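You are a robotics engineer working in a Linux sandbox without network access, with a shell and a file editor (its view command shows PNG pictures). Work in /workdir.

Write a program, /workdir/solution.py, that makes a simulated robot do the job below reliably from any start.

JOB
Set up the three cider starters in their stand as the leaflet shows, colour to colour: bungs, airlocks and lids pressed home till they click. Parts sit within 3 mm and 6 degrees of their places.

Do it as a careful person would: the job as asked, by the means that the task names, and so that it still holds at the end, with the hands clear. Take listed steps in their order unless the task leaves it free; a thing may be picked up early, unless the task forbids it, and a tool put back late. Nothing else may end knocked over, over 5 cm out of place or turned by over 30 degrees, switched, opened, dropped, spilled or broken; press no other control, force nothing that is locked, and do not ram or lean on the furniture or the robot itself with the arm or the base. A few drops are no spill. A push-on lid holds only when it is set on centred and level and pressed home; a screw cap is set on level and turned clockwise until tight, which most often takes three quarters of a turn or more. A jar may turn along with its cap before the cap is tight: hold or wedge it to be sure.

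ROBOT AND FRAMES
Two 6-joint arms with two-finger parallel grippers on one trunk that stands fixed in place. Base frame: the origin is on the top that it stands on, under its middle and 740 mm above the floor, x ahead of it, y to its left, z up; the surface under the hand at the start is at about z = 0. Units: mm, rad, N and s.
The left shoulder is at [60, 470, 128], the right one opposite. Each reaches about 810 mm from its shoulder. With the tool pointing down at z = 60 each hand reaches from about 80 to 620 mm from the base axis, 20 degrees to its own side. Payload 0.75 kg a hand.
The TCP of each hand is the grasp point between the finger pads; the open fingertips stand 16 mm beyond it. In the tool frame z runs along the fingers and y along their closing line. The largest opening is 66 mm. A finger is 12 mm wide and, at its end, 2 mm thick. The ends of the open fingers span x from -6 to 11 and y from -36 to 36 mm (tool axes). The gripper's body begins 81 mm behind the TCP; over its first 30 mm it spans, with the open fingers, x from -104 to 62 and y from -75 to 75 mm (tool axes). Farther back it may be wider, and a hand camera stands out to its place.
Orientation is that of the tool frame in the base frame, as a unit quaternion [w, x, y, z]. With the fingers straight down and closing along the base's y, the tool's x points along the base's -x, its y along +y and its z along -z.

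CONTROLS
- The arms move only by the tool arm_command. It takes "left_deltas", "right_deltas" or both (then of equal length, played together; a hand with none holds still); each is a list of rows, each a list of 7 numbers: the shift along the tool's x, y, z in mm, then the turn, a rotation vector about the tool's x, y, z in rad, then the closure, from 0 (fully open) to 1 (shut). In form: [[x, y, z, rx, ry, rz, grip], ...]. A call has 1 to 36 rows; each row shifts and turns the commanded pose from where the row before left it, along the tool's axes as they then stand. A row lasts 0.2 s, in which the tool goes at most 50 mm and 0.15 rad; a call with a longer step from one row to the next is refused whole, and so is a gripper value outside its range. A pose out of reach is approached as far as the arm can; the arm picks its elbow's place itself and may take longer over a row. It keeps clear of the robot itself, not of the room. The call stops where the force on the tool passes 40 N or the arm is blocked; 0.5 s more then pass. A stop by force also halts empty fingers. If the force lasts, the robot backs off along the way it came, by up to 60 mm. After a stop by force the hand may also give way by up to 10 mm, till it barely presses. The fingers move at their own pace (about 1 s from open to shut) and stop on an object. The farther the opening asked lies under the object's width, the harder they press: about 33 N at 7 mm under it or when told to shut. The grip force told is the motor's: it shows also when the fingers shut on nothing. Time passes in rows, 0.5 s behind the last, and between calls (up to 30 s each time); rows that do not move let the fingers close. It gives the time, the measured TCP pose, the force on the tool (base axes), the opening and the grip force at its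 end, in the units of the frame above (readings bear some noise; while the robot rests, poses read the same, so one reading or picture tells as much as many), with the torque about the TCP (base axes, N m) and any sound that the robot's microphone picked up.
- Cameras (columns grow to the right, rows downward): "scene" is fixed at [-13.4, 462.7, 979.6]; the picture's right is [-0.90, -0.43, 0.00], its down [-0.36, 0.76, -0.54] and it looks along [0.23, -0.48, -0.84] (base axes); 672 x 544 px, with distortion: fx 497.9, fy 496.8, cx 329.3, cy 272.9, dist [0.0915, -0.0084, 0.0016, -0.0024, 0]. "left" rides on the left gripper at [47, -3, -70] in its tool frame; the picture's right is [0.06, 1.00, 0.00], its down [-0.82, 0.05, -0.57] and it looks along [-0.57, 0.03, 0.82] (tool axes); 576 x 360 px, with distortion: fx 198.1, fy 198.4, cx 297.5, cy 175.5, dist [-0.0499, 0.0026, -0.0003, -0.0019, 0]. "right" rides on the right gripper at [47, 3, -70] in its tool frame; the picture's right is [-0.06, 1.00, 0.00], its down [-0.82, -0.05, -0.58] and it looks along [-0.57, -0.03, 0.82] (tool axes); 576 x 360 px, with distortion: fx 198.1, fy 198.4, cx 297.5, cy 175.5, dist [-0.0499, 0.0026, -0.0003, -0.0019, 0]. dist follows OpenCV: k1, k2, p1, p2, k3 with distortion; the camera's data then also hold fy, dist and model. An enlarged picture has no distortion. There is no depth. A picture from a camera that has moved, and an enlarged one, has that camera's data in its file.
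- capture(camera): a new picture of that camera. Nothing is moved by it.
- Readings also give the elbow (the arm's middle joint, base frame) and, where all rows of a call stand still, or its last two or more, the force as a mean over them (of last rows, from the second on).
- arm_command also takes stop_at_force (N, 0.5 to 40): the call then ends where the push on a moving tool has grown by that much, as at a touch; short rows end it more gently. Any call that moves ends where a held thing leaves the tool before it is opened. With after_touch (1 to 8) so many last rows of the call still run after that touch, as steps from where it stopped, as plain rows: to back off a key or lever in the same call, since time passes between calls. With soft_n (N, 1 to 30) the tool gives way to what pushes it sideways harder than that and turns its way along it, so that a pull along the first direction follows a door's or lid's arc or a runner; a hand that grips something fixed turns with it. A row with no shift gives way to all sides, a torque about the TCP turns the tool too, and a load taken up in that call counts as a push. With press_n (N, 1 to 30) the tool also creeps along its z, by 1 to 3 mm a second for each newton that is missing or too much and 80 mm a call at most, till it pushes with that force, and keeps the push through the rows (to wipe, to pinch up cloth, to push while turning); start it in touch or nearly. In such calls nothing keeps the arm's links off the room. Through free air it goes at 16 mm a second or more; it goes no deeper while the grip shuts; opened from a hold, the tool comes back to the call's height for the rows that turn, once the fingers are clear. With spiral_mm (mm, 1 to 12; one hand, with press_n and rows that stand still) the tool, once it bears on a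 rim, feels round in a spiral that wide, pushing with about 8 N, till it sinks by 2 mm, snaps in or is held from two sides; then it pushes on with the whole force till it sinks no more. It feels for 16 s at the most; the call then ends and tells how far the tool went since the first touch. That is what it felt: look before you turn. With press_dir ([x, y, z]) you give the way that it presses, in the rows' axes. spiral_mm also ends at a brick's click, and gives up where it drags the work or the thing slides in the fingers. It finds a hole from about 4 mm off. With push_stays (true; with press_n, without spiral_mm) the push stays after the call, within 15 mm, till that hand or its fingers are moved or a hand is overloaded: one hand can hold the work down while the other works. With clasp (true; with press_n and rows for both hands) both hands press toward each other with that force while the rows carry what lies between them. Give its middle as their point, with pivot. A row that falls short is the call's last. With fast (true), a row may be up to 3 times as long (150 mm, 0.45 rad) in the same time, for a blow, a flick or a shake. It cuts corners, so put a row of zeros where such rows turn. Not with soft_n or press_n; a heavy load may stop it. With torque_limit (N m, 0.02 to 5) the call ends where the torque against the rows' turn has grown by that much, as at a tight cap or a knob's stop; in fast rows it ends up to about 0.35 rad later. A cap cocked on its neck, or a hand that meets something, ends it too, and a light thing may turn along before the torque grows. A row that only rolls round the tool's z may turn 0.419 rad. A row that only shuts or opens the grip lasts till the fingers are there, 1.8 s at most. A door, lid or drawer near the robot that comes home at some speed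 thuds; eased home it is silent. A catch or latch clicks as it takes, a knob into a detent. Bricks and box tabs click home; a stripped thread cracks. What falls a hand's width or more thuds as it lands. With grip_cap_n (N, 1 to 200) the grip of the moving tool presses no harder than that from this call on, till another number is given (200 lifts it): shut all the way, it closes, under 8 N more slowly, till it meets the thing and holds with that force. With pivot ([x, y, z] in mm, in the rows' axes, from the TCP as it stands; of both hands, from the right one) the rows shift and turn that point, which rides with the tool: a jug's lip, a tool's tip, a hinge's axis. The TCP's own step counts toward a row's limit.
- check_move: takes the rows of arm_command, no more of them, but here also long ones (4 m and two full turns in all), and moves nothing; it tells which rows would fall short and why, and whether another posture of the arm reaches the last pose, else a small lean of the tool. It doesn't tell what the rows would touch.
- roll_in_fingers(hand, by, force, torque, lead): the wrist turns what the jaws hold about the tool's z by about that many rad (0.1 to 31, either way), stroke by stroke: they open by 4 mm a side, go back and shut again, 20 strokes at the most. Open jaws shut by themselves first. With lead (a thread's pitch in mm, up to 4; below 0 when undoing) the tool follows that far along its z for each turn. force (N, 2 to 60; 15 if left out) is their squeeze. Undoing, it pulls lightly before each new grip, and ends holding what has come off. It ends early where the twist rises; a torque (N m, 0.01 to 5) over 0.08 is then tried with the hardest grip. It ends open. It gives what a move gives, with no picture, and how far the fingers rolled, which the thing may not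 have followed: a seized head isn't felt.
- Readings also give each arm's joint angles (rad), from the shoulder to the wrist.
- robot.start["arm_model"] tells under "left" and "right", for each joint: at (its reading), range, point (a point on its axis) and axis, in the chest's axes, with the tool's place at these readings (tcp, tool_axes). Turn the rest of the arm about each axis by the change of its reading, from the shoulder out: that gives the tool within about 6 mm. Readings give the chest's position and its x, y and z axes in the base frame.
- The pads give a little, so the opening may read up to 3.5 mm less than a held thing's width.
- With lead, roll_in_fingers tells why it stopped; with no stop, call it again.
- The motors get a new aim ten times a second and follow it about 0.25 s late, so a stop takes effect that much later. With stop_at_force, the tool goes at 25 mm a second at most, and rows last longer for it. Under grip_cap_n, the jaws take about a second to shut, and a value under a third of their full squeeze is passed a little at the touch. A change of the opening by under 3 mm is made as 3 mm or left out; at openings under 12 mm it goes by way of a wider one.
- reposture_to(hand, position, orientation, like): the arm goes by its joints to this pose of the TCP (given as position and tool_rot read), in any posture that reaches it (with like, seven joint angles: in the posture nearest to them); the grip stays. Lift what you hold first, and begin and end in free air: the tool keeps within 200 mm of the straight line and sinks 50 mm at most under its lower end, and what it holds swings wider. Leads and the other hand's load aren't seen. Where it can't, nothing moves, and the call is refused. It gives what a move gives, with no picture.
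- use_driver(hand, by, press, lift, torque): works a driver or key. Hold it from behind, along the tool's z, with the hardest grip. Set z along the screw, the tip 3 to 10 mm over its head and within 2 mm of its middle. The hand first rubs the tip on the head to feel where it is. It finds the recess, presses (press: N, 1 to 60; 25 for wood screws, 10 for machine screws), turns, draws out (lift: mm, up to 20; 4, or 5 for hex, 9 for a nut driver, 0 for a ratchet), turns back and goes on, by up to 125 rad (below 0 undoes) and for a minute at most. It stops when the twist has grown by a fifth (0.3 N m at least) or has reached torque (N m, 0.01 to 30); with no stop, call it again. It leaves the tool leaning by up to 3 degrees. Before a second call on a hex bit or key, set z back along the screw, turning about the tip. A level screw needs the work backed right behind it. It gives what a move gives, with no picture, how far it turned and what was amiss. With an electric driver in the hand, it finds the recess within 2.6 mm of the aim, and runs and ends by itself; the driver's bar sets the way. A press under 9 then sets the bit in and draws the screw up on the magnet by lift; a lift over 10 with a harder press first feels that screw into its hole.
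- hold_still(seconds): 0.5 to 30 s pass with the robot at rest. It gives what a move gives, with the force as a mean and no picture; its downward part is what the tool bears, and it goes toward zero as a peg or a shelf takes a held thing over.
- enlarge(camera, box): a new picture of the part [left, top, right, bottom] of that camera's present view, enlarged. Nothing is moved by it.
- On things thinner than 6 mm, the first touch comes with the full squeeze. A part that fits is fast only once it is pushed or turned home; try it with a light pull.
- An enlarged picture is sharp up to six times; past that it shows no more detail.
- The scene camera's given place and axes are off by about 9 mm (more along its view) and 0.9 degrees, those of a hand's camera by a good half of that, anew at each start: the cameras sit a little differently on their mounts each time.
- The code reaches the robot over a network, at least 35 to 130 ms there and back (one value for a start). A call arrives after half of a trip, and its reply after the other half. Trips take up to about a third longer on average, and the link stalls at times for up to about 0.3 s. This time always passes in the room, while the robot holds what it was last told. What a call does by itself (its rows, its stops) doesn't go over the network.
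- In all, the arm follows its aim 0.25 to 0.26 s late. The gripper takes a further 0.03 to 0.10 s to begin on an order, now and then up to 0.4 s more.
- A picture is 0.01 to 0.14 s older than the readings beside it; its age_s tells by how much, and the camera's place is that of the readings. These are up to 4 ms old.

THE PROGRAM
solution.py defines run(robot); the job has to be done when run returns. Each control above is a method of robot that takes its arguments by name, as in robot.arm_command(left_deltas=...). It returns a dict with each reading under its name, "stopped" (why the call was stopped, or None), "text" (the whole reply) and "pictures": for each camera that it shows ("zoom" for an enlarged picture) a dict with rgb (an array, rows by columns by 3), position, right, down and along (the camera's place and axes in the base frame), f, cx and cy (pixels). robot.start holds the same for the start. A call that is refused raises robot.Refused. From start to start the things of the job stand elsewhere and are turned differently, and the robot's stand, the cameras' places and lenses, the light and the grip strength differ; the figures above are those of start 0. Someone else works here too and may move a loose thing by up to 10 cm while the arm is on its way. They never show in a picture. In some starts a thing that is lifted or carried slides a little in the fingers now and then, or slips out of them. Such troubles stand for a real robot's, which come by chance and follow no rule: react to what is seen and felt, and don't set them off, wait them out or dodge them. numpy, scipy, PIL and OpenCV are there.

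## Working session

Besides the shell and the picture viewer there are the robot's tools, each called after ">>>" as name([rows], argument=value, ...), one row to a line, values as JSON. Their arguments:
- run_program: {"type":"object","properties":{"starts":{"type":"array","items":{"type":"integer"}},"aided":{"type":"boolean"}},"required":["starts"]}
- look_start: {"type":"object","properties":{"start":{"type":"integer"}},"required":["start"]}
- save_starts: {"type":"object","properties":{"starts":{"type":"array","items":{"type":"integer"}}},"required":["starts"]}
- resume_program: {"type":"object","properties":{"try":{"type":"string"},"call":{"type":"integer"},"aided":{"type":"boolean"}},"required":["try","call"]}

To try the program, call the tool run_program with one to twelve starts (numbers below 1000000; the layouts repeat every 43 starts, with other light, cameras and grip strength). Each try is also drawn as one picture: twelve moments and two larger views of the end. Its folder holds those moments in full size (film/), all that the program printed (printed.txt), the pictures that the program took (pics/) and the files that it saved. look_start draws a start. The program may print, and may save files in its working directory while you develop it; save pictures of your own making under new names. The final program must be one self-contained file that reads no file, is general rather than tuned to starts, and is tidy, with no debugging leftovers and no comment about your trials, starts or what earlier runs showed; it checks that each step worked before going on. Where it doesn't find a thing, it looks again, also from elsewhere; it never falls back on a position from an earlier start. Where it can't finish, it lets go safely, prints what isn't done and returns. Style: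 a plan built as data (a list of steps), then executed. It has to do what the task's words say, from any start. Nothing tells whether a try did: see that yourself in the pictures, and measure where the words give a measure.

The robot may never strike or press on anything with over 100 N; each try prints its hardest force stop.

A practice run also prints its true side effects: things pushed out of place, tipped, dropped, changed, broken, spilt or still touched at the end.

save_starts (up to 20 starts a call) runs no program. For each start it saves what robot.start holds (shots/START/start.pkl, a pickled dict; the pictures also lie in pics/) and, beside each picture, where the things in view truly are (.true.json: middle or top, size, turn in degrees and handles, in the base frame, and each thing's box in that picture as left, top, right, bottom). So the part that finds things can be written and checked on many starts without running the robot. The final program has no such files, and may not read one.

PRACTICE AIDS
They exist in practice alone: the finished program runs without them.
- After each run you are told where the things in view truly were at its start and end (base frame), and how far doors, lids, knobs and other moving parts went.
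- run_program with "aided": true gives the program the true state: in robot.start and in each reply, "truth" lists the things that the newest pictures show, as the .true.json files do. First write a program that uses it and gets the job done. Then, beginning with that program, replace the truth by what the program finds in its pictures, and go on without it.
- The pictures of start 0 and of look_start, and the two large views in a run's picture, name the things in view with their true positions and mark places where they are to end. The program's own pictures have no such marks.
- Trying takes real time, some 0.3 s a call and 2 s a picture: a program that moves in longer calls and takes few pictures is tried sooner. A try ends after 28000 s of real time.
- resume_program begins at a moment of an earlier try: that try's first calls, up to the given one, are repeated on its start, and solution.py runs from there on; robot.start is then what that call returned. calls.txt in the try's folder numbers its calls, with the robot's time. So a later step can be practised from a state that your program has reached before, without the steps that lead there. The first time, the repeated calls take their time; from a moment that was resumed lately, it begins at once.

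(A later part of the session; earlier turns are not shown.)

```bash
cd /workdir && cat src/10_base.py src/20_vision.py
```

```text
"""Sets up the three cider starters in their stand, in the leaflet's order.

The hand cameras find the things by their colour and outline.  The same
sightings calibrate both arms.  Each step of PLAN fetches one part, by way of
the table if one arm cannot do it alone, fits it and checks that it is home.
Units are mm, rad and N, in the base frame unless said otherwise.
"""
from contextlib import contextmanager, suppress
from dataclasses import dataclass, replace
from functools import cache
from itertools import permutations

import cv2
import numpy as np
from scipy.sparse.csgraph import dijkstra
from scipy.spatial.transform import Rotation

COLOURS = ("yellow", "green", "red")
KINDS = ("bottle", "bung", "airlock", "bell", "lid")
HANDS = ("left", "right")
X, Y, Z = np.eye(3)
DOWN = np.diag([-1.0, 1.0, -1.0])


@dataclass
class Fitting:
    """How a kind of part goes into a starter."""
    height: float      # of its middle above the table, once it is home
    entry: float       # this far above its place it first meets what takes it
    let_go: float      # this far above its place it is let go
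    push: float = 0    # how hard it is pushed before that


FITTINGS = {
    "bottle": Fitting(height=69, entry=24, let_go=-3),
    "bung": Fitting(height=131, entry=12, let_go=1),
    "airlock": Fitting(height=157, entry=20, let_go=1, push=14),
    "bell": Fitting(height=165, entry=42, let_go=23),
    "lid": Fitting(height=189, entry=6.5, let_go=1),
}
PLAN = [
    ("survey",),
    ("make_room",),
    ("fit_all", "bottle"),
    ("fit_all", "bung"),
    ("fit_all", "airlock"),
    ("fit_all", "bell"),
    ("fit_all", "lid"),
]


class Trouble(Exception):
    """A move or a check did not turn out as planned."""


# ---------------------------------------------------------------- geometry

def rot(vector):
    vector = np.asarray(vector, float)
    return Rotation.from_rotvec(vector.reshape(-1, 3)).as_matrix().reshape(vector.shape[:-1] + (3, 3))


def rotvec(matrix):
    return Rotation.from_matrix(matrix).as_rotvec()


def norm(v):
    return np.linalg.norm(v, axis=-1)


def unit(v):
    return v / np.maximum(norm(v), 1e-12)[..., None]


def ramp(value, low, high):
    return np.clip((value - low) / (high - low), 0, 1)


def wrap(angle):
    return (angle + np.pi) % (2 * np.pi) - np.pi


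def skew(v):
    return np.array([[0, -v[2], v[1]], [v[2], 0, -v[0]], [-v[1], v[0], 0]])


def swing(a, b):
    """The shortest turn, as a rotation vector, from direction a to direction b."""
    cross = np.cross(a, b)
    return unit(cross) * np.arctan2(norm(cross), a @ b)


def heading(yaw):
    return np.array([np.cos(yaw), np.sin(yaw), 0.0])


def grid(*axes):
    return np.stack(np.meshgrid(*axes, indexing="ij"), -1).reshape(-1, len(axes)).astype(float)


def frame(position=(0, 0, 0), rotation=np.eye(3)):
    """Poses as 4 x 4 matrices."""
    position, rotation = np.asarray(position, float), np.asarray(rotation, float)
    pose = np.zeros(np.broadcast_shapes(position.shape[:-1], rotation.shape[:-2]) + (4, 4))
    pose[..., :3, :3], pose[..., :3, 3], pose[..., 3, 3] = rotation, position, 1
    return pose


def inverse(pose):
    return np.linalg.inv(pose)


def place(pose, points):
    return points @ np.swapaxes(pose[..., :3, :3], -1, -2) + pose[..., None, :3, 3]


def origin(pose):
    return pose[..., :3, 3]


def axis(pose):
    return pose[..., :3, 2]


def tilt(pose):
    return np.arccos(np.clip(pose[..., 2, 2], -1, 1))


def nudge(pose, shift=(0, 0, 0), turn=(0, 0, 0)):
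    """The pose shifted, and turned about its own origin, along the outer axes."""
    return frame(origin(pose) + shift, rot(turn) @ pose[..., :3, :3])


def gap(a, b):
    """The shift and the turn that lead from pose a to pose b."""
    return np.r_[origin(b) - origin(a), rotvec(b[:3, :3] @ a[:3, :3].T)]


def hand_pose(yaw, lean=0.0):
    """Fingers down, or leaning towards the heading yaw; the camera is on the near side."""
    return rot(np.multiply.outer(yaw, Z)) @ rot(np.multiply.outer(lean, -Y)) @ DOWN


# ------------------------------------------------------------------ shapes

def rings(*profile):
    """Points on circles about z, given as (radius, height)."""
    t = np.linspace(0, 2 * np.pi, 48, endpoint=False)
    return np.vstack([np.c_[r * np.cos(t), r * np.sin(t), np.full(len(t), z)] for r, z in profile])


@dataclass
class Edge:
    """A feature to look for: a convex body's outline, or with `inner` a line that has that point inside."""
    points: np.ndarray
    ink: str = "own"
    inner: np.ndarray = None
    seen_from: str = None      # "side", "above" or "below", if the body hides the line from elsewhere

    def moved(self, shift=0, scale=1):
        return Edge(self.points * scale + shift, self.ink, None if self.inner is None else self.inner * scale + shift, self.seen_from)


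def rim(radius, z, seen_from=None):
    points = rings((radius, z))
    return Edge(np.r_[points, points[:1]], "any", np.array([0, 0, z]), seen_from)


def finger_edges(opening):
    line = np.array([[14.9, 17.6, -20], [7.7, 1.5, 16], [7.7, 0, 16], [-2.3, 0, 16], [-15.2, 3.6, -20]])
    line = line + Y * opening / 2
    return [Edge(line * [1, s, 1], "dark", (line[0] + line[4]) * [0.5, 0.5 * s, 0.5]) for s in (1, -1)]


SOCKETS = {"yellow": -95.0, "green": 0.0, "red": 95.0}
OUTLINES = {
    "stand": [Edge(grid([-150, 150], [-48, 48], [-16, 16]), "wood")]
    + [Edge(grid([x - 35, x + 35], [-46, -35], [16.2]), colour) for colour, x in SOCKETS.items()],
    "bottle": [Edge(rings((26, -57), (26, 16.5)), "any"), Edge(rings((28.2, -25), (28.2, 5)), "any"),
               rim(28.2, -25, "side"), rim(28.2, 4.5, "side"), rim(26, 16.5, "side")],
    "bung": [Edge(rings((16.5, -1.2), (16.5, 11.8), (15.3, 13))), Edge(rings((10.3, -13.2), (11.7, -10), (11.7, -1.2))),
             rim(4.4, 11.8, "above")],
    "airlock": [Edge(rings((16.8, -13.1), (16.8, 33))), Edge(rings((2.9, -33), (4, -30), (4, -13.1)))],
    "bell": [Edge(rings((10.9, -16.9), (10.9, 16), (9.8, 16.9))), rim(9.5, -16.9, "below")],
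    "lid": [Edge(rings((20.5, -5.5), (20.5, 4.5), (19.5, 5.5))), rim(17.5, -5.5, "below")],
}
CLOSE_UPS = dict(OUTLINES, **{
    "stand": OUTLINES["stand"] + [rim(31, 16).moved([x, 4, 0]) for x in SOCKETS.values()],
    "bottle": [Edge(rings((28, -25), (28, 19)), "any"), rim(12, 60), rim(17, 61)] + OUTLINES["bottle"][2:],
})
LYING_BOTTLE = [Edge(rings((28, -61), (28, 19)), "any"), Edge(rings((15.5, 43), (17, 53), (17, 61)), "any")] + OUTLINES["bottle"][2:]
# What shows of a starter, by its topmost part, over its foot on the table.
COLUMN = Edge(rings((16.5, 130), (16.8, 144), (16.8, 190)))
STARTERS = {
    "bottle": [edge.moved(FITTINGS["bottle"].height * Z) for edge in CLOSE_UPS["bottle"]],
    "bung": [OUTLINES["bung"][0].moved(FITTINGS["bung"].height * Z), rim(4.4, 142.8, "above")],
    "airlock": [COLUMN, rim(14.3, 190), rim(16.8, 190, "side")],
    "bell": [COLUMN, rim(14.3, 190), rim(16.8, 190, "side")],
    "lid": [COLUMN, OUTLINES["lid"][0].moved(FITTINGS["lid"].height * Z)],
}
# How things can rest on the table, as (degrees of tilt, height of the middle); the usual way comes first.
RESTS = {
    "stand": [(0, 16)], "holder": [(0, 13)], "leaflet": [(0, 0)],
    "bottle": [(0, 61), (90, 28)],
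    "bung": [(0, 13), (90, 16.5), (63, 15.2), (180, 13)],
    "airlock": [(90, 17), (180, 33)],
    "bell": [(0, 17), (90, 11), (180, 17)],
    "lid": [(0, 5.5), (90, 20.5), (180, 5.5)],
}


def close_up(kind, pose):
    return LYING_BOTTLE if kind == "bottle" and tilt(pose) > 0.8 else CLOSE_UPS[kind]


# ------------------------------------------------------------------ vision

class View:
    """One picture, its camera's pose, and how strongly each pixel shows each colour ("ink")."""

    def __init__(self, picture, light=None):
        self.rgb = np.asarray(picture["rgb"])
        self.size = np.array(self.rgb.shape[1::-1])
        axes = np.c_[picture["right"], picture["down"], picture["along"]]
        self.pose = frame(picture["position"], Rotation.from_matrix(axes).as_matrix())
        self.focal = np.array([picture["f"], picture.get("fy", picture["f"])])
        self.middle = np.array([picture["cx"], picture["cy"]])
        self.distortion = picture.get("dist", [0] * 5)
        self.enlarged = not any(self.distortion)
        self.light = self.table_light() if light is None else light
        self.ink = self.inks()

    def shades(self):
        smooth = cv2.GaussianBlur(self.rgb.astype(np.float32), (0, 0), 0.8) + 4
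        red, green, blue = np.moveaxis(smooth, 2, 0)
        return np.log(red / green), np.log(blue / green), green

    def table_light(self):
        """The table's tint and brightness, against which all colours are judged."""
        a, b, level = self.shades()
        table = (a > 0) & (a < 0.3) & (b < -0.15) & (b > -0.5) & (level > 0.55 * np.percentile(level, 85))
        table |= table.sum() < 500
        return np.array([np.median(c[table]) for c in (a, b, level)], np.float32)

    def inks(self):
        a, b, level = self.shades()
        a, b, level = a - self.light[0], b - self.light[1], level / self.light[2]
        ink = {
            "red": ramp(a, 0.2, 0.5) * ramp(b, -0.2, 0) * ramp(level * np.exp(a), 0.22, 0.4),
            "green": ramp(-a, 0.2, 0.4) * ramp(-b, -0.2, -0.05),
            "yellow": ramp(-b, 0.12, 0.36) * ramp(-abs(a - 0.06), -0.3, -0.15),
            "white": ramp(b, 0.05, 0.17) * ramp(level, 0.4, 0.6) * ramp(-abs(a + 0.1), -0.25, -0.15),
            "wood": ramp(-level, -0.75, -0.55) * ramp(a, -0.05, 0.05),
            "table": ramp(-abs(a), -0.14, -0.08) * ramp(-abs(b), -0.16, -0.09) * ramp(level, 0.4, 0.55),
        }
        ink["level"] = ramp(level / cv2.GaussianBlur(level, (0, 0), 12), 0.6, 1.4)
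        ink["juice"] = np.maximum.reduce([ramp(-b, 0.1, 0.3), ink["red"], ink["green"]])
        ink["dark"] = ramp(-level, -0.65, -0.42) * (1 - ink["juice"]) * ramp(-a, -0.2, -0.08)
        _, labels = cv2.connectedComponents(cv2.morphologyEx(np.uint8(ink["dark"] > 0.6), cv2.MORPH_OPEN, np.ones((5, 5))))
        fingers = np.isin(labels, np.r_[labels[-1], labels[:, 0], labels[:, -1]]) & (labels > 0)
        ink["blocked"] = cv2.dilate(np.uint8(fingers), np.ones((7, 7)))
        return {name: (value * 255.0).astype(np.uint8) for name, value in ink.items()}

    def distort(self, flat):
        k1, k2, p1, p2, _ = self.distortion
        x, y = flat[..., 0], flat[..., 1]
        r = np.minimum(x * x + y * y, 6)
        skewed = np.stack([2 * p1 * x * y + p2 * (r + 2 * x * x), p1 * (r + 2 * y * y) + 2 * p2 * x * y], -1)
        return flat * (1 + k1 * r + k2 * r * r)[..., None] + skewed

    def local(self, points):
        return (points - origin(self.pose)) @ self.pose[:3, :3]

    def project(self, points):
        local = self.local(points)
        flat = np.clip(local[..., :2] / np.maximum(local[..., 2:], 1e-3), -4, 4)
        return self.distort(flat) * self.focal + self.middle

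    def ground(self, pixel, z):
        """Where the ray through a pixel meets the height z; None if it does not go down."""
        flat = seen = (np.asarray(pixel) - self.middle) / self.focal
        for _ in range(8):
            flat = flat + seen - self.distort(flat)
        ray = unit(self.pose[:3, :3] @ np.r_[flat, 1])
        return origin(self.pose) + ray * (z - self.pose[2, 3]) / ray[2] if ray[2] < -0.2 else None

    def sample(self, image, pixels):
        flat = pixels.reshape(-1, 2).astype(np.float32)
        padded = np.resize(flat, (len(flat) // 1024 + 1, 1024, 2))
        values = cv2.remap(image, padded, None, cv2.INTER_LINEAR, borderMode=cv2.BORDER_REPLICATE)
        return values.reshape(-1, *image.shape[2:])[:len(flat)].reshape(pixels.shape[:-1] + image.shape[2:]) / 255.0

    def inside(self, pixels):
        return ((pixels > 3) & (pixels < self.size - 4)).all(-1)

    def sees(self, pixels):
        return self.inside(pixels) & (self.sample(self.ink["blocked"], pixels) < 0.5)

    def hull(self, edge, pose):
        """The corners of a convex body's outline; None if it reaches behind the camera."""
        local = self.local(place(pose, edge.points))
        if local[:, 2].min() < 8:
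            return None
        return edge.points[cv2.convexHull((local[:, :2] / local[:, 2:] * 500).astype(np.float32), returnPoints=False)[:, 0]]

    def contour(self, edges, colour, pose):
        """Points along a shape's edges: (ink, points in the shape's frame, pixels, outward normals)."""
        found = []
        hulls = [None if e.inner is not None else self.hull(e, pose) for e in edges]
        for edge, hull in zip(edges, hulls):
            if edge.inner is None and hull is None:
                continue
            line = edge.points if hull is None else np.r_[hull, hull[:1]]
            local = self.local(place(pose, line))
            depth = np.maximum(local[:, 2:], 8)
            run = np.r_[0, np.cumsum(norm(np.diff(local[:, :2] / depth, axis=0)))] * self.focal[0]
            count = int(np.clip(run[-1] / 2.5, 12, 140))
            at = (np.arange(count) + 0.5) * run[-1] / count
            k = np.clip(np.searchsorted(run, at) - 1, 0, len(line) - 2)
            share = ((at - run[k]) / np.maximum(run[k + 1] - run[k], 1e-9))[:, None]
            share = share * depth[k] / (share * depth[k] + (1 - share) * depth[k + 1])
            points = line[k] + share * (line[k + 1] - line[k])
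            pixels = self.project(place(pose, points))
            along = unit(self.project(place(pose, points + 0.05 * unit(line[k + 1] - line[k]))) - pixels)
            normals = along[:, ::-1] * [1, -1]
            keep = self.inside(pixels)
            if hull is None:
                outward = self.project(place(pose, points + 0.01 * (points - edge.inner))) - pixels
                normals = normals * np.sign((normals * outward).sum(1))[:, None]
                if edge.seen_from:
                    sight = unit(place(inverse(pose), origin(self.pose)[None]) - points)
                    keep &= {"side": (unit(points - edge.inner) * sight).sum(1) > 0.02,
                             "above": sight[:, 2] > 0.45, "below": sight[:, 2] < -0.45}[edge.seen_from]
            for other, body in zip(edges, hulls):
                if hull is not None and body is not None and other is not edge and other.ink == edge.ink:
                    polygon = self.project(place(pose, body)).astype(np.float32)
                    keep &= [cv2.pointPolygonTest(polygon, tuple(p), True) < -1.0 for p in pixels]
            found.append((colour if edge.ink == "own" else edge.ink, points, pixels, normals, keep))
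        return found

    def step(self, ink, pixels, normals, width=2.0):
        """How much the ink falls off across the given contour points."""
        def fall(image):
            return self.sample(image, pixels - normals * width) - self.sample(image, pixels + normals * width)

        if ink == "any":
            return np.minimum(norm(fall(self.rgb)) * 1000 / self.light[2], 1)
< truncated lines 348-361 >
...rgb, pixels[:, None] + across * (offset[:, None] + np.arange(-3, 3.1, 0.5))[..., None])
            outer = colours[:, -3:].mean(1, keepdims=True)
            contrast = colours[:, :3].mean(1, keepdims=True) - outer
            share = np.clip(((colours - outer) * contrast).sum(2) / ((contrast ** 2).sum(2) + 1e-9), 0, 1)
            offset = offset + np.clip((share.sum(1) - 6.5) / 2, -1, 1)
        return offset, (strength.max(1) > 0.25) & (norm(contrast[:, 0]) * 255 > 0.07 * self.light[2])

    def trace(self, edges, colour, pose, reach):
        """Matches a shape's contour: (points, pixels found, normals, points in sight, points in all)."""
        parts, in_sight, total = [np.zeros((0, 7))], 0, 0
        for ink, points, pixels, normals, keep in self.contour(edges, colour, pose):
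            total += (keep | ~self.inside(pixels)).sum()
            if ink != "dark":
                keep = keep & self.sees(pixels)
            if keep.any():
                points, pixels, normals = points[keep], pixels[keep], normals[keep]
                offset, clear = self.nearest_edges(ink, pixels, normals, reach)
                parts.append(np.c_[points, pixels + normals * offset[:, None], normals][clear])
                in_sight += keep.sum()
        return (*np.split(np.vstack(parts), [3, 5], axis=1), in_sight, total)

    def silhouette(self, edges, pose):
        mask = np.zeros(self.rgb.shape[:2], np.uint8)
        for hull in (self.hull(e, pose) for e in edges if e.inner is None):
            if hull is not None:
                cv2.fillPoly(mask, [np.round(self.project(place(pose, hull)) * 8).astype(np.int32)], 1, shift=3)
        return mask > 0

    def block(self, edges, pose):
        """Marks what a shape hides as out of sight."""
        self.ink["blocked"] |= 255 * cv2.dilate(np.uint8(self.silhouette(edges, pose)), np.ones((9, 9)))


@dataclass
class Fit:
    """A fitted pose; `support` is the share of the contour in sight that lies on edges in the picture."""
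    pose: np.ndarray
    support: float = 0.0
    in_sight: float = 0.0
    merit: float = 0.0         # contour points on edges, less those that are not
    information: np.ndarray = None
    pull: np.ndarray = None


def fit_shape(views, edges, colour, guess, spread, reaches=(5, 3, 2), start=None):
    """Moves a shape from `guess`, which is good to `spread` (shift, turn), onto its edges in the views.

    In pictures that are not enlarged, blur may swell the shape by a fraction of a pixel."""
    prior = np.diag(1 / np.r_[spread, 1e-3 if any(view.enlarged for view in views) else 0.3] ** 2)
    pose, swell = guess if start is None else start, 0.0
    for reach in reaches:
        traces = [view.trace(edges, colour, pose, reach) for view in views]
        if sum(len(t[0]) for t in traces) < 8:
            return Fit(guess, in_sight=sum(t[3] for t in traces) / max(sum(t[4] for t in traces), 1))
        for _ in range(2):
            steps = np.r_[np.zeros((1, 6)), np.diag([0.01] * 3 + [1e-4] * 3)]
            poses = nudge(pose, steps[:, :3], steps[:, 3:])
            misses = np.hstack([((view.project(place(poses, points)) - pixels) * normals).sum(-1)
                                for view, (points, pixels, normals, _, _) in zip(views, traces)])
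            slope = np.c_[(misses[1:] - misses[0]).T / steps[1:].sum(1), np.ones(misses.shape[1])]
            miss = misses[0] + swell
            weight = 1 / (1 + (miss / (0.3 * reach)) ** 2) / 0.5 ** 2
            information, pull = slope.T @ (slope * weight[:, None]), slope.T @ (weight * miss)
            change = -np.linalg.solve(information + prior, pull + prior @ np.r_[gap(guess, pose), swell])
            pose, swell = nudge(pose, change[:3], change[3:6]), swell + change[6]
    pull = pull + information @ change
    pull[6] += prior[6, 6] * swell
    coupling = information[:6, 6] / (information[6, 6] + prior[6, 6])
    tolerance = np.clip(OPT.tol * norm(slope[:, :3]), 1.2, 3)
    in_sight, matched = sum(t[3] for t in traces), (abs(miss + slope @ change) < tolerance).sum()
    return Fit(pose, matched / in_sight, in_sight / sum(t[4] for t in traces), 2 * matched - in_sight,
               information[:6, :6] - np.outer(coupling, information[6, :6]), pull[:6] - coupling * pull[6])


def best_shift(views, edges, colour, pose, shifts, width=2.0):
    """The pose, moved by that one of the shifts which puts most of the contour on edges."""
    score = np.zeros(len(shifts))
    for view in views:
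        for ink, points, _, normals, keep in view.contour(edges, colour, pose):
            keep[1::2] = False
            if keep.any():
                pixels = view.project(place(pose, points[keep]) + shifts[:, None])
                score += (view.step(ink, pixels, normals[keep], width) * view.inside(pixels)).sum(1)
    return nudge(pose, shifts[np.argmax(score)])


def shifts_within(reach, step):
    return grid(span(-reach, reach, step), span(-reach, reach, step), [0])


def rest_poses(rests, yaws=12):
    """The poses over the origin in which a part rests in these ways."""
    return [frame(z * Z, rot(yaw * Z) @ rot(np.radians(degrees) * Y)) for degrees, z in rests
            for yaw in np.arange(yaws if 0 < degrees < 180 else 1) * 2 * np.pi / yaws]


def patches(view, ink):
    """The patches of an ink that could lie on the table nearby, as (mask, middle, place, area in mm2)."""
    mask = cv2.morphologyEx(np.uint8(ink > 110), cv2.MORPH_CLOSE, np.ones((3, 3)))
    count, labels, stats, middles = cv2.connectedComponentsWithStats(mask)
    for k in range(1, count):
        spot = view.ground(middles[k], 15)
        if spot is not None and stats[k, 4] >= 50 and norm(local := view.local(spot)) < 620:
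            yield np.uint8(labels == k), middles[k], spot, stats[k, 4] * local[2] ** 3 / norm(local) / view.focal.prod()


def blobs(view, colour):
    """The patches of one colour that could be a small part that lies free: (mask, middle)."""
    for mask, middle, _, area in patches(view, view.ink[colour]):
        if 220 < area < 2900:
            outline = cv2.findContours(mask, cv2.RETR_EXTERNAL, cv2.CHAIN_APPROX_SIMPLE)[0]
            blob = cv2.drawContours(np.zeros_like(mask), outline, -1, 1, -1)
            around = cv2.dilate(blob, np.ones((13, 13))) > cv2.dilate(blob, np.ones((7, 7)))
            if np.mean(np.maximum(view.ink["table"], view.ink["wood"])[around]) > 130:
                yield blob > 0, middle


def overlap(view, blob, kind, pose):
    shape = view.silhouette(OUTLINES[kind], pose)
    return (shape & blob).sum() / max((shape | blob).sum(), 1)


def recognise(view, colour, blob, middle, doubt):
    """The kind of part that matches a blob best, as (overlap, kind, fit); the camera's pose is good to `doubt`."""
    best = (0, None, None)
    for kind in ("bell",) if colour == "white" else ("bung", "airlock", "lid"):
        guesses = [nudge(pose, view.ground(middle, pose[2, 3]) * [1, 1, 0]) for pose in rest_poses(RESTS[kind][:1])]
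        scores = [overlap(view, blob, kind, pose) for pose in guesses]
        for k in np.argsort(scores)[::-1][:3]:
            if scores[k] > max(0.5, max(scores) - 0.1):
                spread = [10, 10, doubt[0], doubt[1], doubt[1], 0.3]
                fit = fit_shape([view], OUTLINES[kind], colour, guesses[k], spread, (4, 3, 2))
                score = overlap(view, blob, kind, fit.pose) * fit.support
                if score > best[0]:
                    best = (score, kind, fit)
    return best


def small_parts(view, doubt=(1.5, 0.01)):
    """The small parts that lie free in a view, as (score, kind, colour, fit)."""
    for colour in COLOURS + ("white",):
        for blob, middle in blobs(view, colour):
            score, kind, fit = recognise(view, colour, blob, middle, doubt)
            if kind and fit.in_sight > 0.6:
                yield score, kind, colour, fit


def likely_rests(view, kind, colour, pixel):
    """The likeliest poses of a part that rests in any way near a pixel."""
    fits, large = [], kind == "bottle"
    for pose in rest_poses(RESTS[kind], 24 if large else 12):
        edges, guess = close_up(kind, pose), nudge(pose, view.ground(pixel, pose[2, 3]) * [1, 1, 0])
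        guess = best_shift([view], edges, colour, guess, shifts_within(32 if large else 8, 2))
        fits.append(fit_shape([view], edges, colour, guess, [5, 5, 0.5, 0.01, 0.01, 0.2], (4, 3, 2)))
    return [fit.pose for fit in sorted(fits, key=lambda fit: -fit.merit)[:5]]


def banded(view, pose, colour):
    """Whether a bottle at this pose shows a band of this colour."""
    band = place(pose, rings((28, -19), (28, -10), (28, -1)))
    middles = place(pose, rings((0, -19), (0, -10), (0, -1)))
    pixels = view.project(band[(unit(band - middles) * unit(origin(view.pose) - band)).sum(1) > 0.2])
    own, white = (view.sample(view.ink[ink], pixels).sum() / max(len(pixels), 1) for ink in (colour, "white"))
    return own > 0.15 and own + white > 0.5


def bell_showing(view, foot):
    """How white the place of a starter's bell looks; None if the view does not reach down there."""
    points = place(foot, rings((2, 182), (5, 182)))
    pixels = view.project(points)
    seen = view.sees(pixels) & (unit(origin(view.pose) - points)[:, 2] > 0.7)
    return view.sample(view.ink["white"], pixels)[seen].mean() if seen.mean() > 0.3 else None


def facing(views, pose):
    """The views that have a place in sight."""
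    return [v for v in views if v.local(origin(pose))[2] > 0 and norm(v.local(origin(pose))) < 620 and v.sees(v.project(origin(pose)[None]))[0]]


def top_view(views, inks, z):
    """The inks at height z over the cells of TABLE, as the views that see a cell best show them."""
    points = grid(*TABLE, [z])
    total, weights = np.zeros((len(points), len(inks))), np.full(len(points), 1e-3)
    for view in views:
        local = view.local(points)
        near = np.flatnonzero((local[:, 2] > 0.45 * norm(local)) & (norm(local) < 750))
        pixels = view.project(points[near])
        weight = view.sees(pixels) * (300 / norm(local[near])) ** 4
        total[near] += view.sample(np.dstack([view.ink[name] for name in inks] * 2)[..., :max(len(inks), 2)], pixels)[:, :len(inks)] * weight[:, None]
        weights[near] += weight
    return dict(zip(inks, np.float32(total / weights[:, None]).T.reshape(-1, len(TABLE[0]), len(TABLE[1]))))


def match(views, z, probes, yaws):
    """The score and pose of the best place for a flat pattern of probes (ink, weight, points) at height z."""
    maps = top_view(views, list(dict.fromkeys(ink for ink, _, _ in probes)), z)
    cell, best = TABLE[0][1] - TABLE[0][0], (-np.inf, None)
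    for yaw in yaws:
        score = 0
        for ink, weight, points in probes:
            cells = np.round(points @ rot(yaw * Z)[:2, :2].T / cell).astype(int)
            half = abs(cells).max()
            kernel = np.zeros((2 * half + 1,) * 2, np.float32)
            np.add.at(kernel, tuple((cells + half).T), weight / len(points))
            score = score + cv2.filter2D(maps[ink], -1, kernel, borderType=cv2.BORDER_CONSTANT)
        i, j = np.unravel_index(np.argmax(score), score.shape)
        if score[i, j] > best[0]:
            best = (score[i, j], frame([TABLE[0][i], TABLE[1][j], 0], rot(yaw * Z)))
    return best


def span(low, high, step=4):
    return np.arange(low, high + 0.1, step)


TABLE = (span(-160, 840), span(-900, 900))
PATTERNS = {
    "stand": (32, [(colour, 0.25, grid(span(x - 30, x + 30), [-42, -39])) for colour, x in SOCKETS.items()]
              + [("wood", 0.25, grid(span(-140, 140, 8), [-28, 40])), ("wood", -0.25, grid(span(-140, 140, 8), [-66, 66]))],
              np.radians(span(0, 357, 3))),
    "holder": (26, [("level", 1, grid(span(-80, 80), [-17, -13, 13, 17])), ("level", -0.8, grid(span(-80, 80), [-27, 27])),
                    ("level", 0.6, grid([-80, -72, -28, 28, 72, 80], span(-12, 12))), ("level", -0.2, grid([-90, 90], span(-16, 16))),
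                    ("level", -0.6, grid([-55, 0, 55], [0]))], np.radians(span(0, 175, 5))),
    "leaflet": (0, [("white", 1, grid([6, 14], span(-200, 200, 8))), ("white", -1, grid([-6, -14], span(-200, 200, 8))),
                    ("table", 0.5, grid([-14, 14], [-230, -220, 220, 230])), ("table", 0.5, grid([-14], span(-200, 200, 8)))], np.radians(span(-40, 40, 2))),
}


PATTERN_SCORES = {"stand": 0.55, "holder": 0.5, "leaflet": 0.9}
LEAFLET_LEAN = 0.33


def bottle_votes(views, cells):
    """For upright bottles standing on the cells: how well the views agree, and the band's red and green."""
    votes, weights = np.zeros((len(cells), 3)), np.full(len(cells), 0.7)
    for view in views:
        towards = origin(view.pose) - cells - 40 * Z
        local = -towards @ view.pose[:3, :3]
        near = np.flatnonzero((local[:, 2] > 0.45 * norm(local)) & (norm(local) < 650) & (unit(towards)[:, 2] < 0.92))
        facing = np.arctan2(towards[near, 1], towards[near, 0])[:, None]

        def probe(ink, radius, angles, heights):
            a, z = grid(angles, heights).T
            ring = np.stack([radius * np.cos(facing + a), radius * np.sin(facing + a), z + 0 * facing], -1)
            return view.sample(view.ink[ink], view.project(cells[near, None] + ring))

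        seen = view.sees(view.project(cells[near] + 30 * Z)) & view.sees(view.project(cells[near] + 5 * Z))
        weights[near] += seen
        juicy = seen & (probe("juice", 25, [0], [20])[:, 0] > 0.2)
        near, facing = near[juicy], facing[juicy]
        if len(near):
            red, green, yellow, white = (probe(ink, 28, span(-1.2, 1.2, 0.3), [40, 51, 62]) for ink in ("red", "green", "yellow", "white"))
            band = np.minimum(red + green + yellow + white, 1).mean(1) * (0.3 + 0.7 * ramp((red + green + white).mean(1), 0.02, 0.15))
            juice = probe("yellow", 25, [-0.9, 0, 0.9], [12, 26]).mean(1) - probe("juice", 36, [-1.5, 0, 1.5], [-2]).mean(1) / 2
            score = band * np.maximum(juice, 0) * (1 - probe("juice", 35, [-1.5, 1.5], [25, 50]).mean(1))
            votes[near] += score[:, None] * np.c_[np.ones(len(near)), red.mean(1), green.mean(1)]
    return votes[:, 0] / weights, votes[:, 1:] / (votes[:, :1] + 1e-6)


def bottles(views):
    """The bottles that stand in the views, as (score, colour, pose), the surest first."""
    cells = grid(*TABLE, [0])
    votes, bands = bottle_votes(views, cells)
    found = []
    while votes.max() > 0.04 and len(found) < 10:
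        k = np.argmax(votes)
        pose = frame(cells[k] + 61 * Z)
        seen = facing(views, pose)
        pose = best_shift(seen, OUTLINES["bottle"], None, pose, shifts_within(12, 2), 1.5)
        fit = fit_shape(seen, OUTLINES["bottle"], None, pose, [5, 5, 0.1, 1e-3, 1e-3, 1e-3], (3, 2, 2))
        found.append((min(votes[k], 0.2) + fit.support, COLOURS[np.argmax([0.07, bands[k, 1], bands[k, 0]])], fit.pose))
        votes[norm(cells - cells[k]) < 45] = 0
    return sorted((f for f in found if f[0] > 0.58), key=lambda f: -f[0])
```

```bash
cd /workdir && sed -n 200,222p src/20_vision.py; cat src/30_kin.py src/40_arm.py
```

```text
        """How much the ink falls off across the given contour points."""
        def fall(image):
            return self.sample(image, pixels - normals * width) - self.sample(image, pixels + normals * width)

        if ink == "any":
            return np.minimum(norm(fall(self.rgb)) * 1000 / self.light[2], 1)
        if self.enlarged and ink in COLOURS + ("white",) and OPT.any:
            return np.maximum(fall(self.ink[ink]), OPT.any * self.step("any", pixels, normals, width))
        return fall(self.ink[ink])

    def nearest_edges(self, ink, pixels, normals, reach):
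        """The offsets along the normals to the edges in the picture, and which of them are clear."""
        offsets = np.arange(-reach, reach + 0.1, 0.5)
        across = normals[:, None]
        line = pixels[:, None] + across * offsets[:, None]
        strength = sum(self.step(ink, line, across, width) for width in (1.0, 2.0)) / 2
        best = np.argmax(strength * (1 - 0.4 * (offsets / reach) ** 2), 1)
        offset = offsets[best]
        for _ in range(2):
            colours = self.sample(self.rgb, pixels[:, None] + across * (offset[:, None] + np.arange(-3, 3.1, 0.5))[..., None])
            outer = colours[:, -3:].mean(1, keepdims=True)
            contrast = colours[:, :3].mean(1, keepdims=True) - outer
            share = np.clip(((colours - outer) * contrast).sum(2) / ((contrast ** 2).sum(2) + 1e-9), 0, 1)

# -------------------------------------------------------------- kinematics

class Chain:
    """One arm's six joints: pan, shoulder, elbow, roll, wrist and tool roll."""

    JOINTS = [0, 1, 3, 4, 5, 6]
    TOOL = np.array([[0, 0, 1.0], [0, 1, 0], [-1, 0, 0]])

    def __init__(self, model, chest):
        points, at = np.array(model["point"]), model["at"]
        side = np.sign(model["axis"][0][2])
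        self.signs = np.array([side, 1, 1, side, 1, side])
        self.limits = np.array(model["range"])[self.JOINTS]
        self.shoulder = points[1] + chest
        upper = points[3] - points[1]
        self.lengths = norm(np.array([upper, points[5] - points[3], model["tcp"] - points[5]]))
        self.bend = np.arctan2(upper @ heading(side * at[0]), upper[2]) - at[1]

    def angles(self, readings):
        return np.array(readings)[self.JOINTS] * self.signs

    def links(self, q):
        """The tool's pose, and each joint's axis and a point on it."""
        q = np.asarray(q)
        turn = lambda about, angle: rot(np.multiply.outer(angle, about))
        pan = turn(Z, q[..., 0])
        fore = pan @ turn(Y, q[..., 1] + q[..., 2] - np.pi / 2)
        hand = fore @ turn(X, q[..., 3]) @ turn(Y, q[..., 4])
        elbow = self.shoulder + self.lengths[0] * (pan @ turn(Y, q[..., 1] + self.bend))[..., 2]
        wrist = elbow + self.lengths[1] * fore[..., 0]
        pose = frame(wrist + self.lengths[2] * hand[..., 0], hand @ turn(X, q[..., 5]) @ self.TOOL)
        shoulder = np.broadcast_to(self.shoulder, elbow.shape)
        axes = np.stack([pan[..., 2], pan[..., 1], pan[..., 1], fore[..., 0], hand[..., 1], hand[..., 0]], -2)
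        return pose, axes, np.stack([shoulder, shoulder, elbow, wrist, wrist, wrist], -2)

    def pose(self, q):
        return self.links(q)[0]

    def jacobian(self, q):
        pose, axes, points = self.links(q)
        return np.swapaxes(np.concatenate([np.cross(axes, origin(pose)[..., None, :] - points), axes], -1), -1, -2)

    def solve(self, pose, flipped=False):
        """The joint angles for tool poses, with the elbow up; NaN where out of reach."""
        upper, fore, tool = self.lengths
        wrist = origin(pose) - tool * axis(pose) - self.shoulder
        pan, span = np.arctan2(wrist[..., 1], wrist[..., 0]), norm(wrist)
        with np.errstate(invalid="ignore"):
            at_shoulder = np.arccos((upper ** 2 + span ** 2 - fore ** 2) / (2 * upper * span))
            at_elbow = np.arccos((upper ** 2 + fore ** 2 - span ** 2) / (2 * upper * fore))
        lift = np.arccos(wrist[..., 2] / span) - at_shoulder - self.bend
        elbow = np.pi - at_elbow + self.bend
        forearm = rot(np.multiply.outer(pan, Z)) @ rot(np.multiply.outer(np.nan_to_num(lift + elbow) - np.pi / 2, Y))
        rest = np.swapaxes(forearm, -1, -2) @ pose[..., :3, :3] @ self.TOOL.T
        s = np.where(flipped, -1, 1)
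        return np.stack([pan, lift, elbow, np.arctan2(s * rest[..., 1, 0], -s * rest[..., 2, 0]),
                         s * np.arccos(np.clip(rest[..., 0, 0], -1, 1)),
                         np.arctan2(s * rest[..., 0, 1], s * rest[..., 0, 2])], -1)

    def room(self, q):
        """How far the joints are from their stops and from the stretched elbow."""
        low = np.maximum(self.limits[:, 0], [-9, -9, self.bend + 0.1, -9, -9, -9])
        return np.nan_to_num(np.minimum(q - low, self.limits[:, 1] - q).min(-1), nan=-1)


# -------------------------------------------------------------------- arms

class Arm:
    """One arm: its readings, its calibration and its moves.  `pose` is where the hand truly is."""

    # Expected size of the errors that calibration finds: the arm's base (shift, turn), five joint
    # offsets, four joints' sag, two link lengths and the camera's mount (shift, turn).
    ERROR_SPREAD = np.r_[[6, 6, 3], np.radians([0.4, 0.4, 1.5]), np.radians([1, 1, 3, 3, 3]),
                         np.radians([0.15] * 4), [0.7, 0.7], [6, 6, 6], np.radians([0.7] * 3)]
    STIFFNESS = np.array([43, 265, 227, 10.4, 37, 10.4]) * 1000
    PUSHES = (0, 3.5, 7, 10.5, 14, 17.5, 21, 25, 30, 36)
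    MAX_ROWS = 36

    def __init__(self, robot, name):
        self.robot, self.name = robot, name
        self.side = 1 if name == "left" else -1
        self.chain = Chain(robot.start["arm_model"][name], np.array(robot.start["chest position"]))
        self.errors = np.zeros(len(self.ERROR_SPREAD))
        self.closure = 0.0
        self.grip, self.held, self.in_hand = None, None, None
        self.clicked = False
        self.lead = np.zeros(6)
        self.take(robot.start)
        self.wide = View(robot.start["pictures"][name])
        self.mount = inverse(self.pose) @ self.wide.pose

    def take(self, reply):
        """Keeps the readings of a reply."""
        w, x, y, z = reply[self.name + "_tool_rot"]
        reading = frame(reply[self.name + "_position"], Rotation.from_quat([x, y, z, w]).as_matrix())
        q = self.chain.angles(reply[self.name + "_joint angles"])
        for _ in range(2):
            slope = self.chain.jacobian(q) * np.array([10] * 3 + [1500] * 3)[:, None]
            miss = gap(self.chain.pose(q), reading) * np.array([10] * 3 + [1500] * 3)
            q = q + np.linalg.solve(slope.T @ slope + np.eye(6) * 500 ** 2, slope.T @ miss)
        self.q = q
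        self.opening = reply[self.name + "_gripper_width"]

    def true_pose(self, q, errors=None):
        """Where the hand is at these joint readings."""
        e = self.errors if errors is None else errors
        pose, axes, points = self.chain.links(q)
        levers = np.cross(axes, origin(pose)[..., None, :] - points)[..., 1:5, 2] / 300
        slip = np.zeros(np.broadcast_shapes(np.shape(q), e[..., :6].shape))
        slip[..., 1:] += e[..., 6:11]
        slip[..., 1:5] += e[..., 11:15] * levers
        pose, _, points = self.chain.links(q + slip)
        stretch = (unit(np.diff(points[..., 1:4, :], axis=-2)) * e[..., 15:17, None]).sum(-2)
        tilt = frame(self.chain.shoulder + e[..., :3], rot(e[..., 3:6]))
        return tilt @ frame(stretch - self.chain.shoulder) @ pose

    def camera_in_hand(self, errors=None):
        e = self.errors if errors is None else errors
        return frame(origin(self.mount) + e[..., 17:20], rot(e[..., 20:23]) @ self.mount[:3, :3])

    def camera_pose(self, q, errors=None):
        return self.true_pose(q, errors) @ self.camera_in_hand(errors)

    @property
    def pose(self):
        return self.true_pose(self.q)

    def joints(self, pose, flipped=False):
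        """The joint readings at which the hand truly has these poses; NaN where out of reach."""
        e = self.errors
        base = frame(self.chain.shoulder + e[:3], rot(e[3:6])) @ frame(-self.chain.shoulder)
        return self.chain.solve(inverse(base) @ pose, flipped) - np.r_[0, e[6:11]]

    def exact_joints(self, pose, near):
        """The joint readings for one pose, in the posture of the readings `near`."""
        q = np.array(near)
        weights = np.array([1] * 3 + [150] * 3)
        for _ in range(6):
            slope = self.chain.jacobian(q) * weights[:, None]
            miss = gap(self.true_pose(q), pose) * weights
            q = q + np.clip(np.linalg.solve(slope.T @ slope + np.eye(6) * 25, slope.T @ miss), -0.3, 0.3)
        return q

    def call(self, control, **arguments):
        try:
            return getattr(self.robot, control)(**arguments)
        except self.robot.Refused as refusal:
            raise Trouble(refusal) from None

    def command(self, rows, **options):
        reply = self.call("arm_command", **{self.name + "_deltas": np.asarray(rows, float).tolist()}, **options)
        self.take(reply)
        self.clicked |= any(sound in str(reply.get("heard")) for sound in ("snap", "click"))
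        return reply

    def softness(self, q):
        """How far each joint sags, and how far it trails its command before it moves."""
        reach = norm((origin(self.chain.pose(q)) - self.chain.shoulder)[..., :2])[..., None] / 1000
        shoulder = np.eye(6)[1] * reach
        return (np.array([0, 0, 7, 0, 0, 0]) + 39 * shoulder) / 1000, (np.array([3, 7, 5, 1.5, 2, 2]) + 22 * shoulder) / 1000

    def give(self, q):
        """How far the hand gives way to each newton of a vertical push."""
        slope = self.chain.jacobian(q)
        return norm((slope[..., :3, :] * slope[..., 2:3, :] / self.STIFFNESS).sum(-1))

    def steps(self, path):
        """The shifts and turns, along the tool's axes, that lead from one set of joint angles to the next."""
        poses = self.chain.pose(path)
        steps = inverse(poses[:-1]) @ poses[1:]
        return np.c_[origin(steps), rotvec(steps[:, :3, :3])]

    def strides(self, path):
        """How many rows each of those steps takes at the top speed."""
        steps = self.steps(path)
        return np.maximum(norm(steps[:, :3]) / 32, norm(steps[:, 3:]) / 0.1)

    def follow(self, goals, pace=1.0, push=None):
        """Turns the joints evenly to each goal in turn; `pace` is the share of the top speed.

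        The command leads each joint by its stiction and, in touch with something, by what a downward `push` takes."""
        start, (sag, stiction) = self.q, self.softness(self.q)
        lead = np.clip(self.lead, -stiction, stiction)
        load, wanted = self.lead - lead, -(push or 0) * self.chain.jacobian(start)[2] / self.STIFFNESS
        aims = [start + self.lead - sag]
        for goal in goals:
            lead = np.where(abs(goal - start) > 0.0008, np.sign(goal - start) * self.softness(goal)[1], lead)
            ends = [q + lead + extra - self.softness(q)[0] for q, extra in ((start, load), (goal, wanted))]
            count = max(12 * self.strides(np.linspace(*ends, 13)).max(), abs(goal - start).max() / 0.13)
            first, *others = np.linspace(*ends, int(count / pace) + 2)[1:]
            aims += [*np.linspace(aims[-1], first, int(self.strides([aims[-1], first])[0] / 1.3) + 2)[1:], *others]
            start, load = goal, wanted
        rows = np.c_[self.steps(aims), np.full(len(aims) - 1, self.closure)]
        for part in np.array_split(rows, -(-len(rows) // self.MAX_ROWS)):
            reply = self.command(part)
            if reply["stopped"] or any("out of reach" in key for key in reply):
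                self.lead = np.zeros(6)
                raise Trouble((reply["stopped"] or "the %s arm cannot get there" % self.name).split(";")[0])
        self.lead = lead if push is None else start + lead + load - self.q

    def go(self, poses, pace=0.3, push=None):
        """Moves the hand through poses nearby."""
        self.follow([self.exact_joints(pose, self.q) for pose in poses], pace, push)

    def glide(self, pose, pace=0.5):
        """Moves the hand along a straight line."""
        way = gap(self.pose, pose)
        shares = np.linspace(0, 1, int(norm(way[:3]) / 40) + 2)[1:, None]
        self.go(nudge(self.pose, way[:3] * shares, way[3:] * shares), pace)

    def descend(self, pose, heights):
        """Comes straight down towards a pose by way of these heights, and makes up for each miss."""
        for height in heights:
            self.glide(nudge(pose, height * Z), 0.4)
        for _ in range(4):
            miss = origin(pose) + heights[-1] * Z - origin(self.pose)
            if norm(miss[:2]) < 1.0 and abs(miss[2]) < 1.5:
                break
            if miss[2] < -8:
                raise Trouble("something is in the way of the %s hand" % self.name)
            self.go([nudge(self.pose, 0.8 * miss)])

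    def sink(self, pose, step, push=0.0):
        """Goes a step down the vertical through a pose, against whatever is there.  Gives the height left."""
        miss = 0.6 * gap(self.pose, pose)
        self.go([nudge(self.pose, np.r_[miss[:2], -step], miss[3:])], 0.3, push)
        return self.pose[2, 3] - pose[2, 3]

    def lower(self, pose, height, push=2.0):
        """Sinks towards a height above a pose until it is there or something bears the hand.  Gives the height left."""
        left = self.pose[2, 3] - pose[2, 3]
        for _ in range(12):
            before, left = left, self.sink(pose, np.clip(left - height, 1, 6), push if left < height + 3 or height < 5 else 0)
            if left < height + 0.7 or before - left < 0.7:
                break
        return left

    def push_home(self, pose, hardest):
        """Pushes down harder and harder until a click is heard or the robot stops the push."""
        with suppress(Trouble):
            for push in self.PUSHES:
                if not self.clicked and push <= hardest:
                    self.sink(pose, np.clip(self.pose[2, 3] - pose[2, 3], 1, 1 if push else 6), push)

    def rise(self):
        self.glide(nudge(self.pose, HOVER * Z))
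        self.wait()

    def relax(self):
        self.follow([self.q], 0.5, 0.0)

    def wait(self, **options):
        self.command([[0] * 6 + [self.closure]], **options)

    def set_opening(self, opening, squeeze=200):
        self.closure = float(np.clip(1 - opening / 66, 0, 1))
        self.wait(grip_cap_n=squeeze)

    def look(self, box=None):
        """A picture from the hand's camera, whole or enlarged."""
        if box is None:
            view = self.wide = View(self.call("capture", camera=self.name)["pictures"][self.name])
        else:
            view = View(self.call("enlarge", camera=self.name, box=[int(b) for b in box])["pictures"]["zoom"], self.wide.light)
        view.arm, view.q, view.pose = self, self.q, self.camera_pose(self.q)
        return view

    def zoom(self, points):
        """An enlarged picture that holds the given points; the fingers are masked."""
        wide = self.wide
        pixels = wide.project(place(wide.pose @ inverse(self.camera_pose(self.q)), points))
        half = np.clip((np.ptp(pixels, axis=0) / 2 / wide.size).max() + 0.04, 0.12, 0.5) * wide.size
        middle = np.clip((pixels.min(0) + pixels.max(0)) / 2, half, wide.size - half)
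        view = self.look(np.r_[middle - half, middle + half])
        view.ink["blocked"][:] = 0
        view.block([Edge(finger[finger[:, 2] > -40, :3]) for finger in np.split(finger_balls(self.opening), 2)], self.pose)
        return view

    def grips(self):
        return -8 < self.opening - self.grip.width < 3

    def hold(self, thing, pose):
        """Notes that a thing is between the fingers, at this pose in the hand."""
        along = axis(pose)
        across = unit(np.cross(Y, along))
        self.held, self.in_hand = thing, frame(origin(pose), np.c_[across, np.cross(along, across), along])

    def aim(self, pose):
        """The hand's pose that brings the held thing to a pose with the least turn."""
        now = self.pose @ self.in_hand
        return frame(origin(pose), rot(swing(axis(now), axis(pose))) @ now[:3, :3]) @ inverse(self.in_hand)
```

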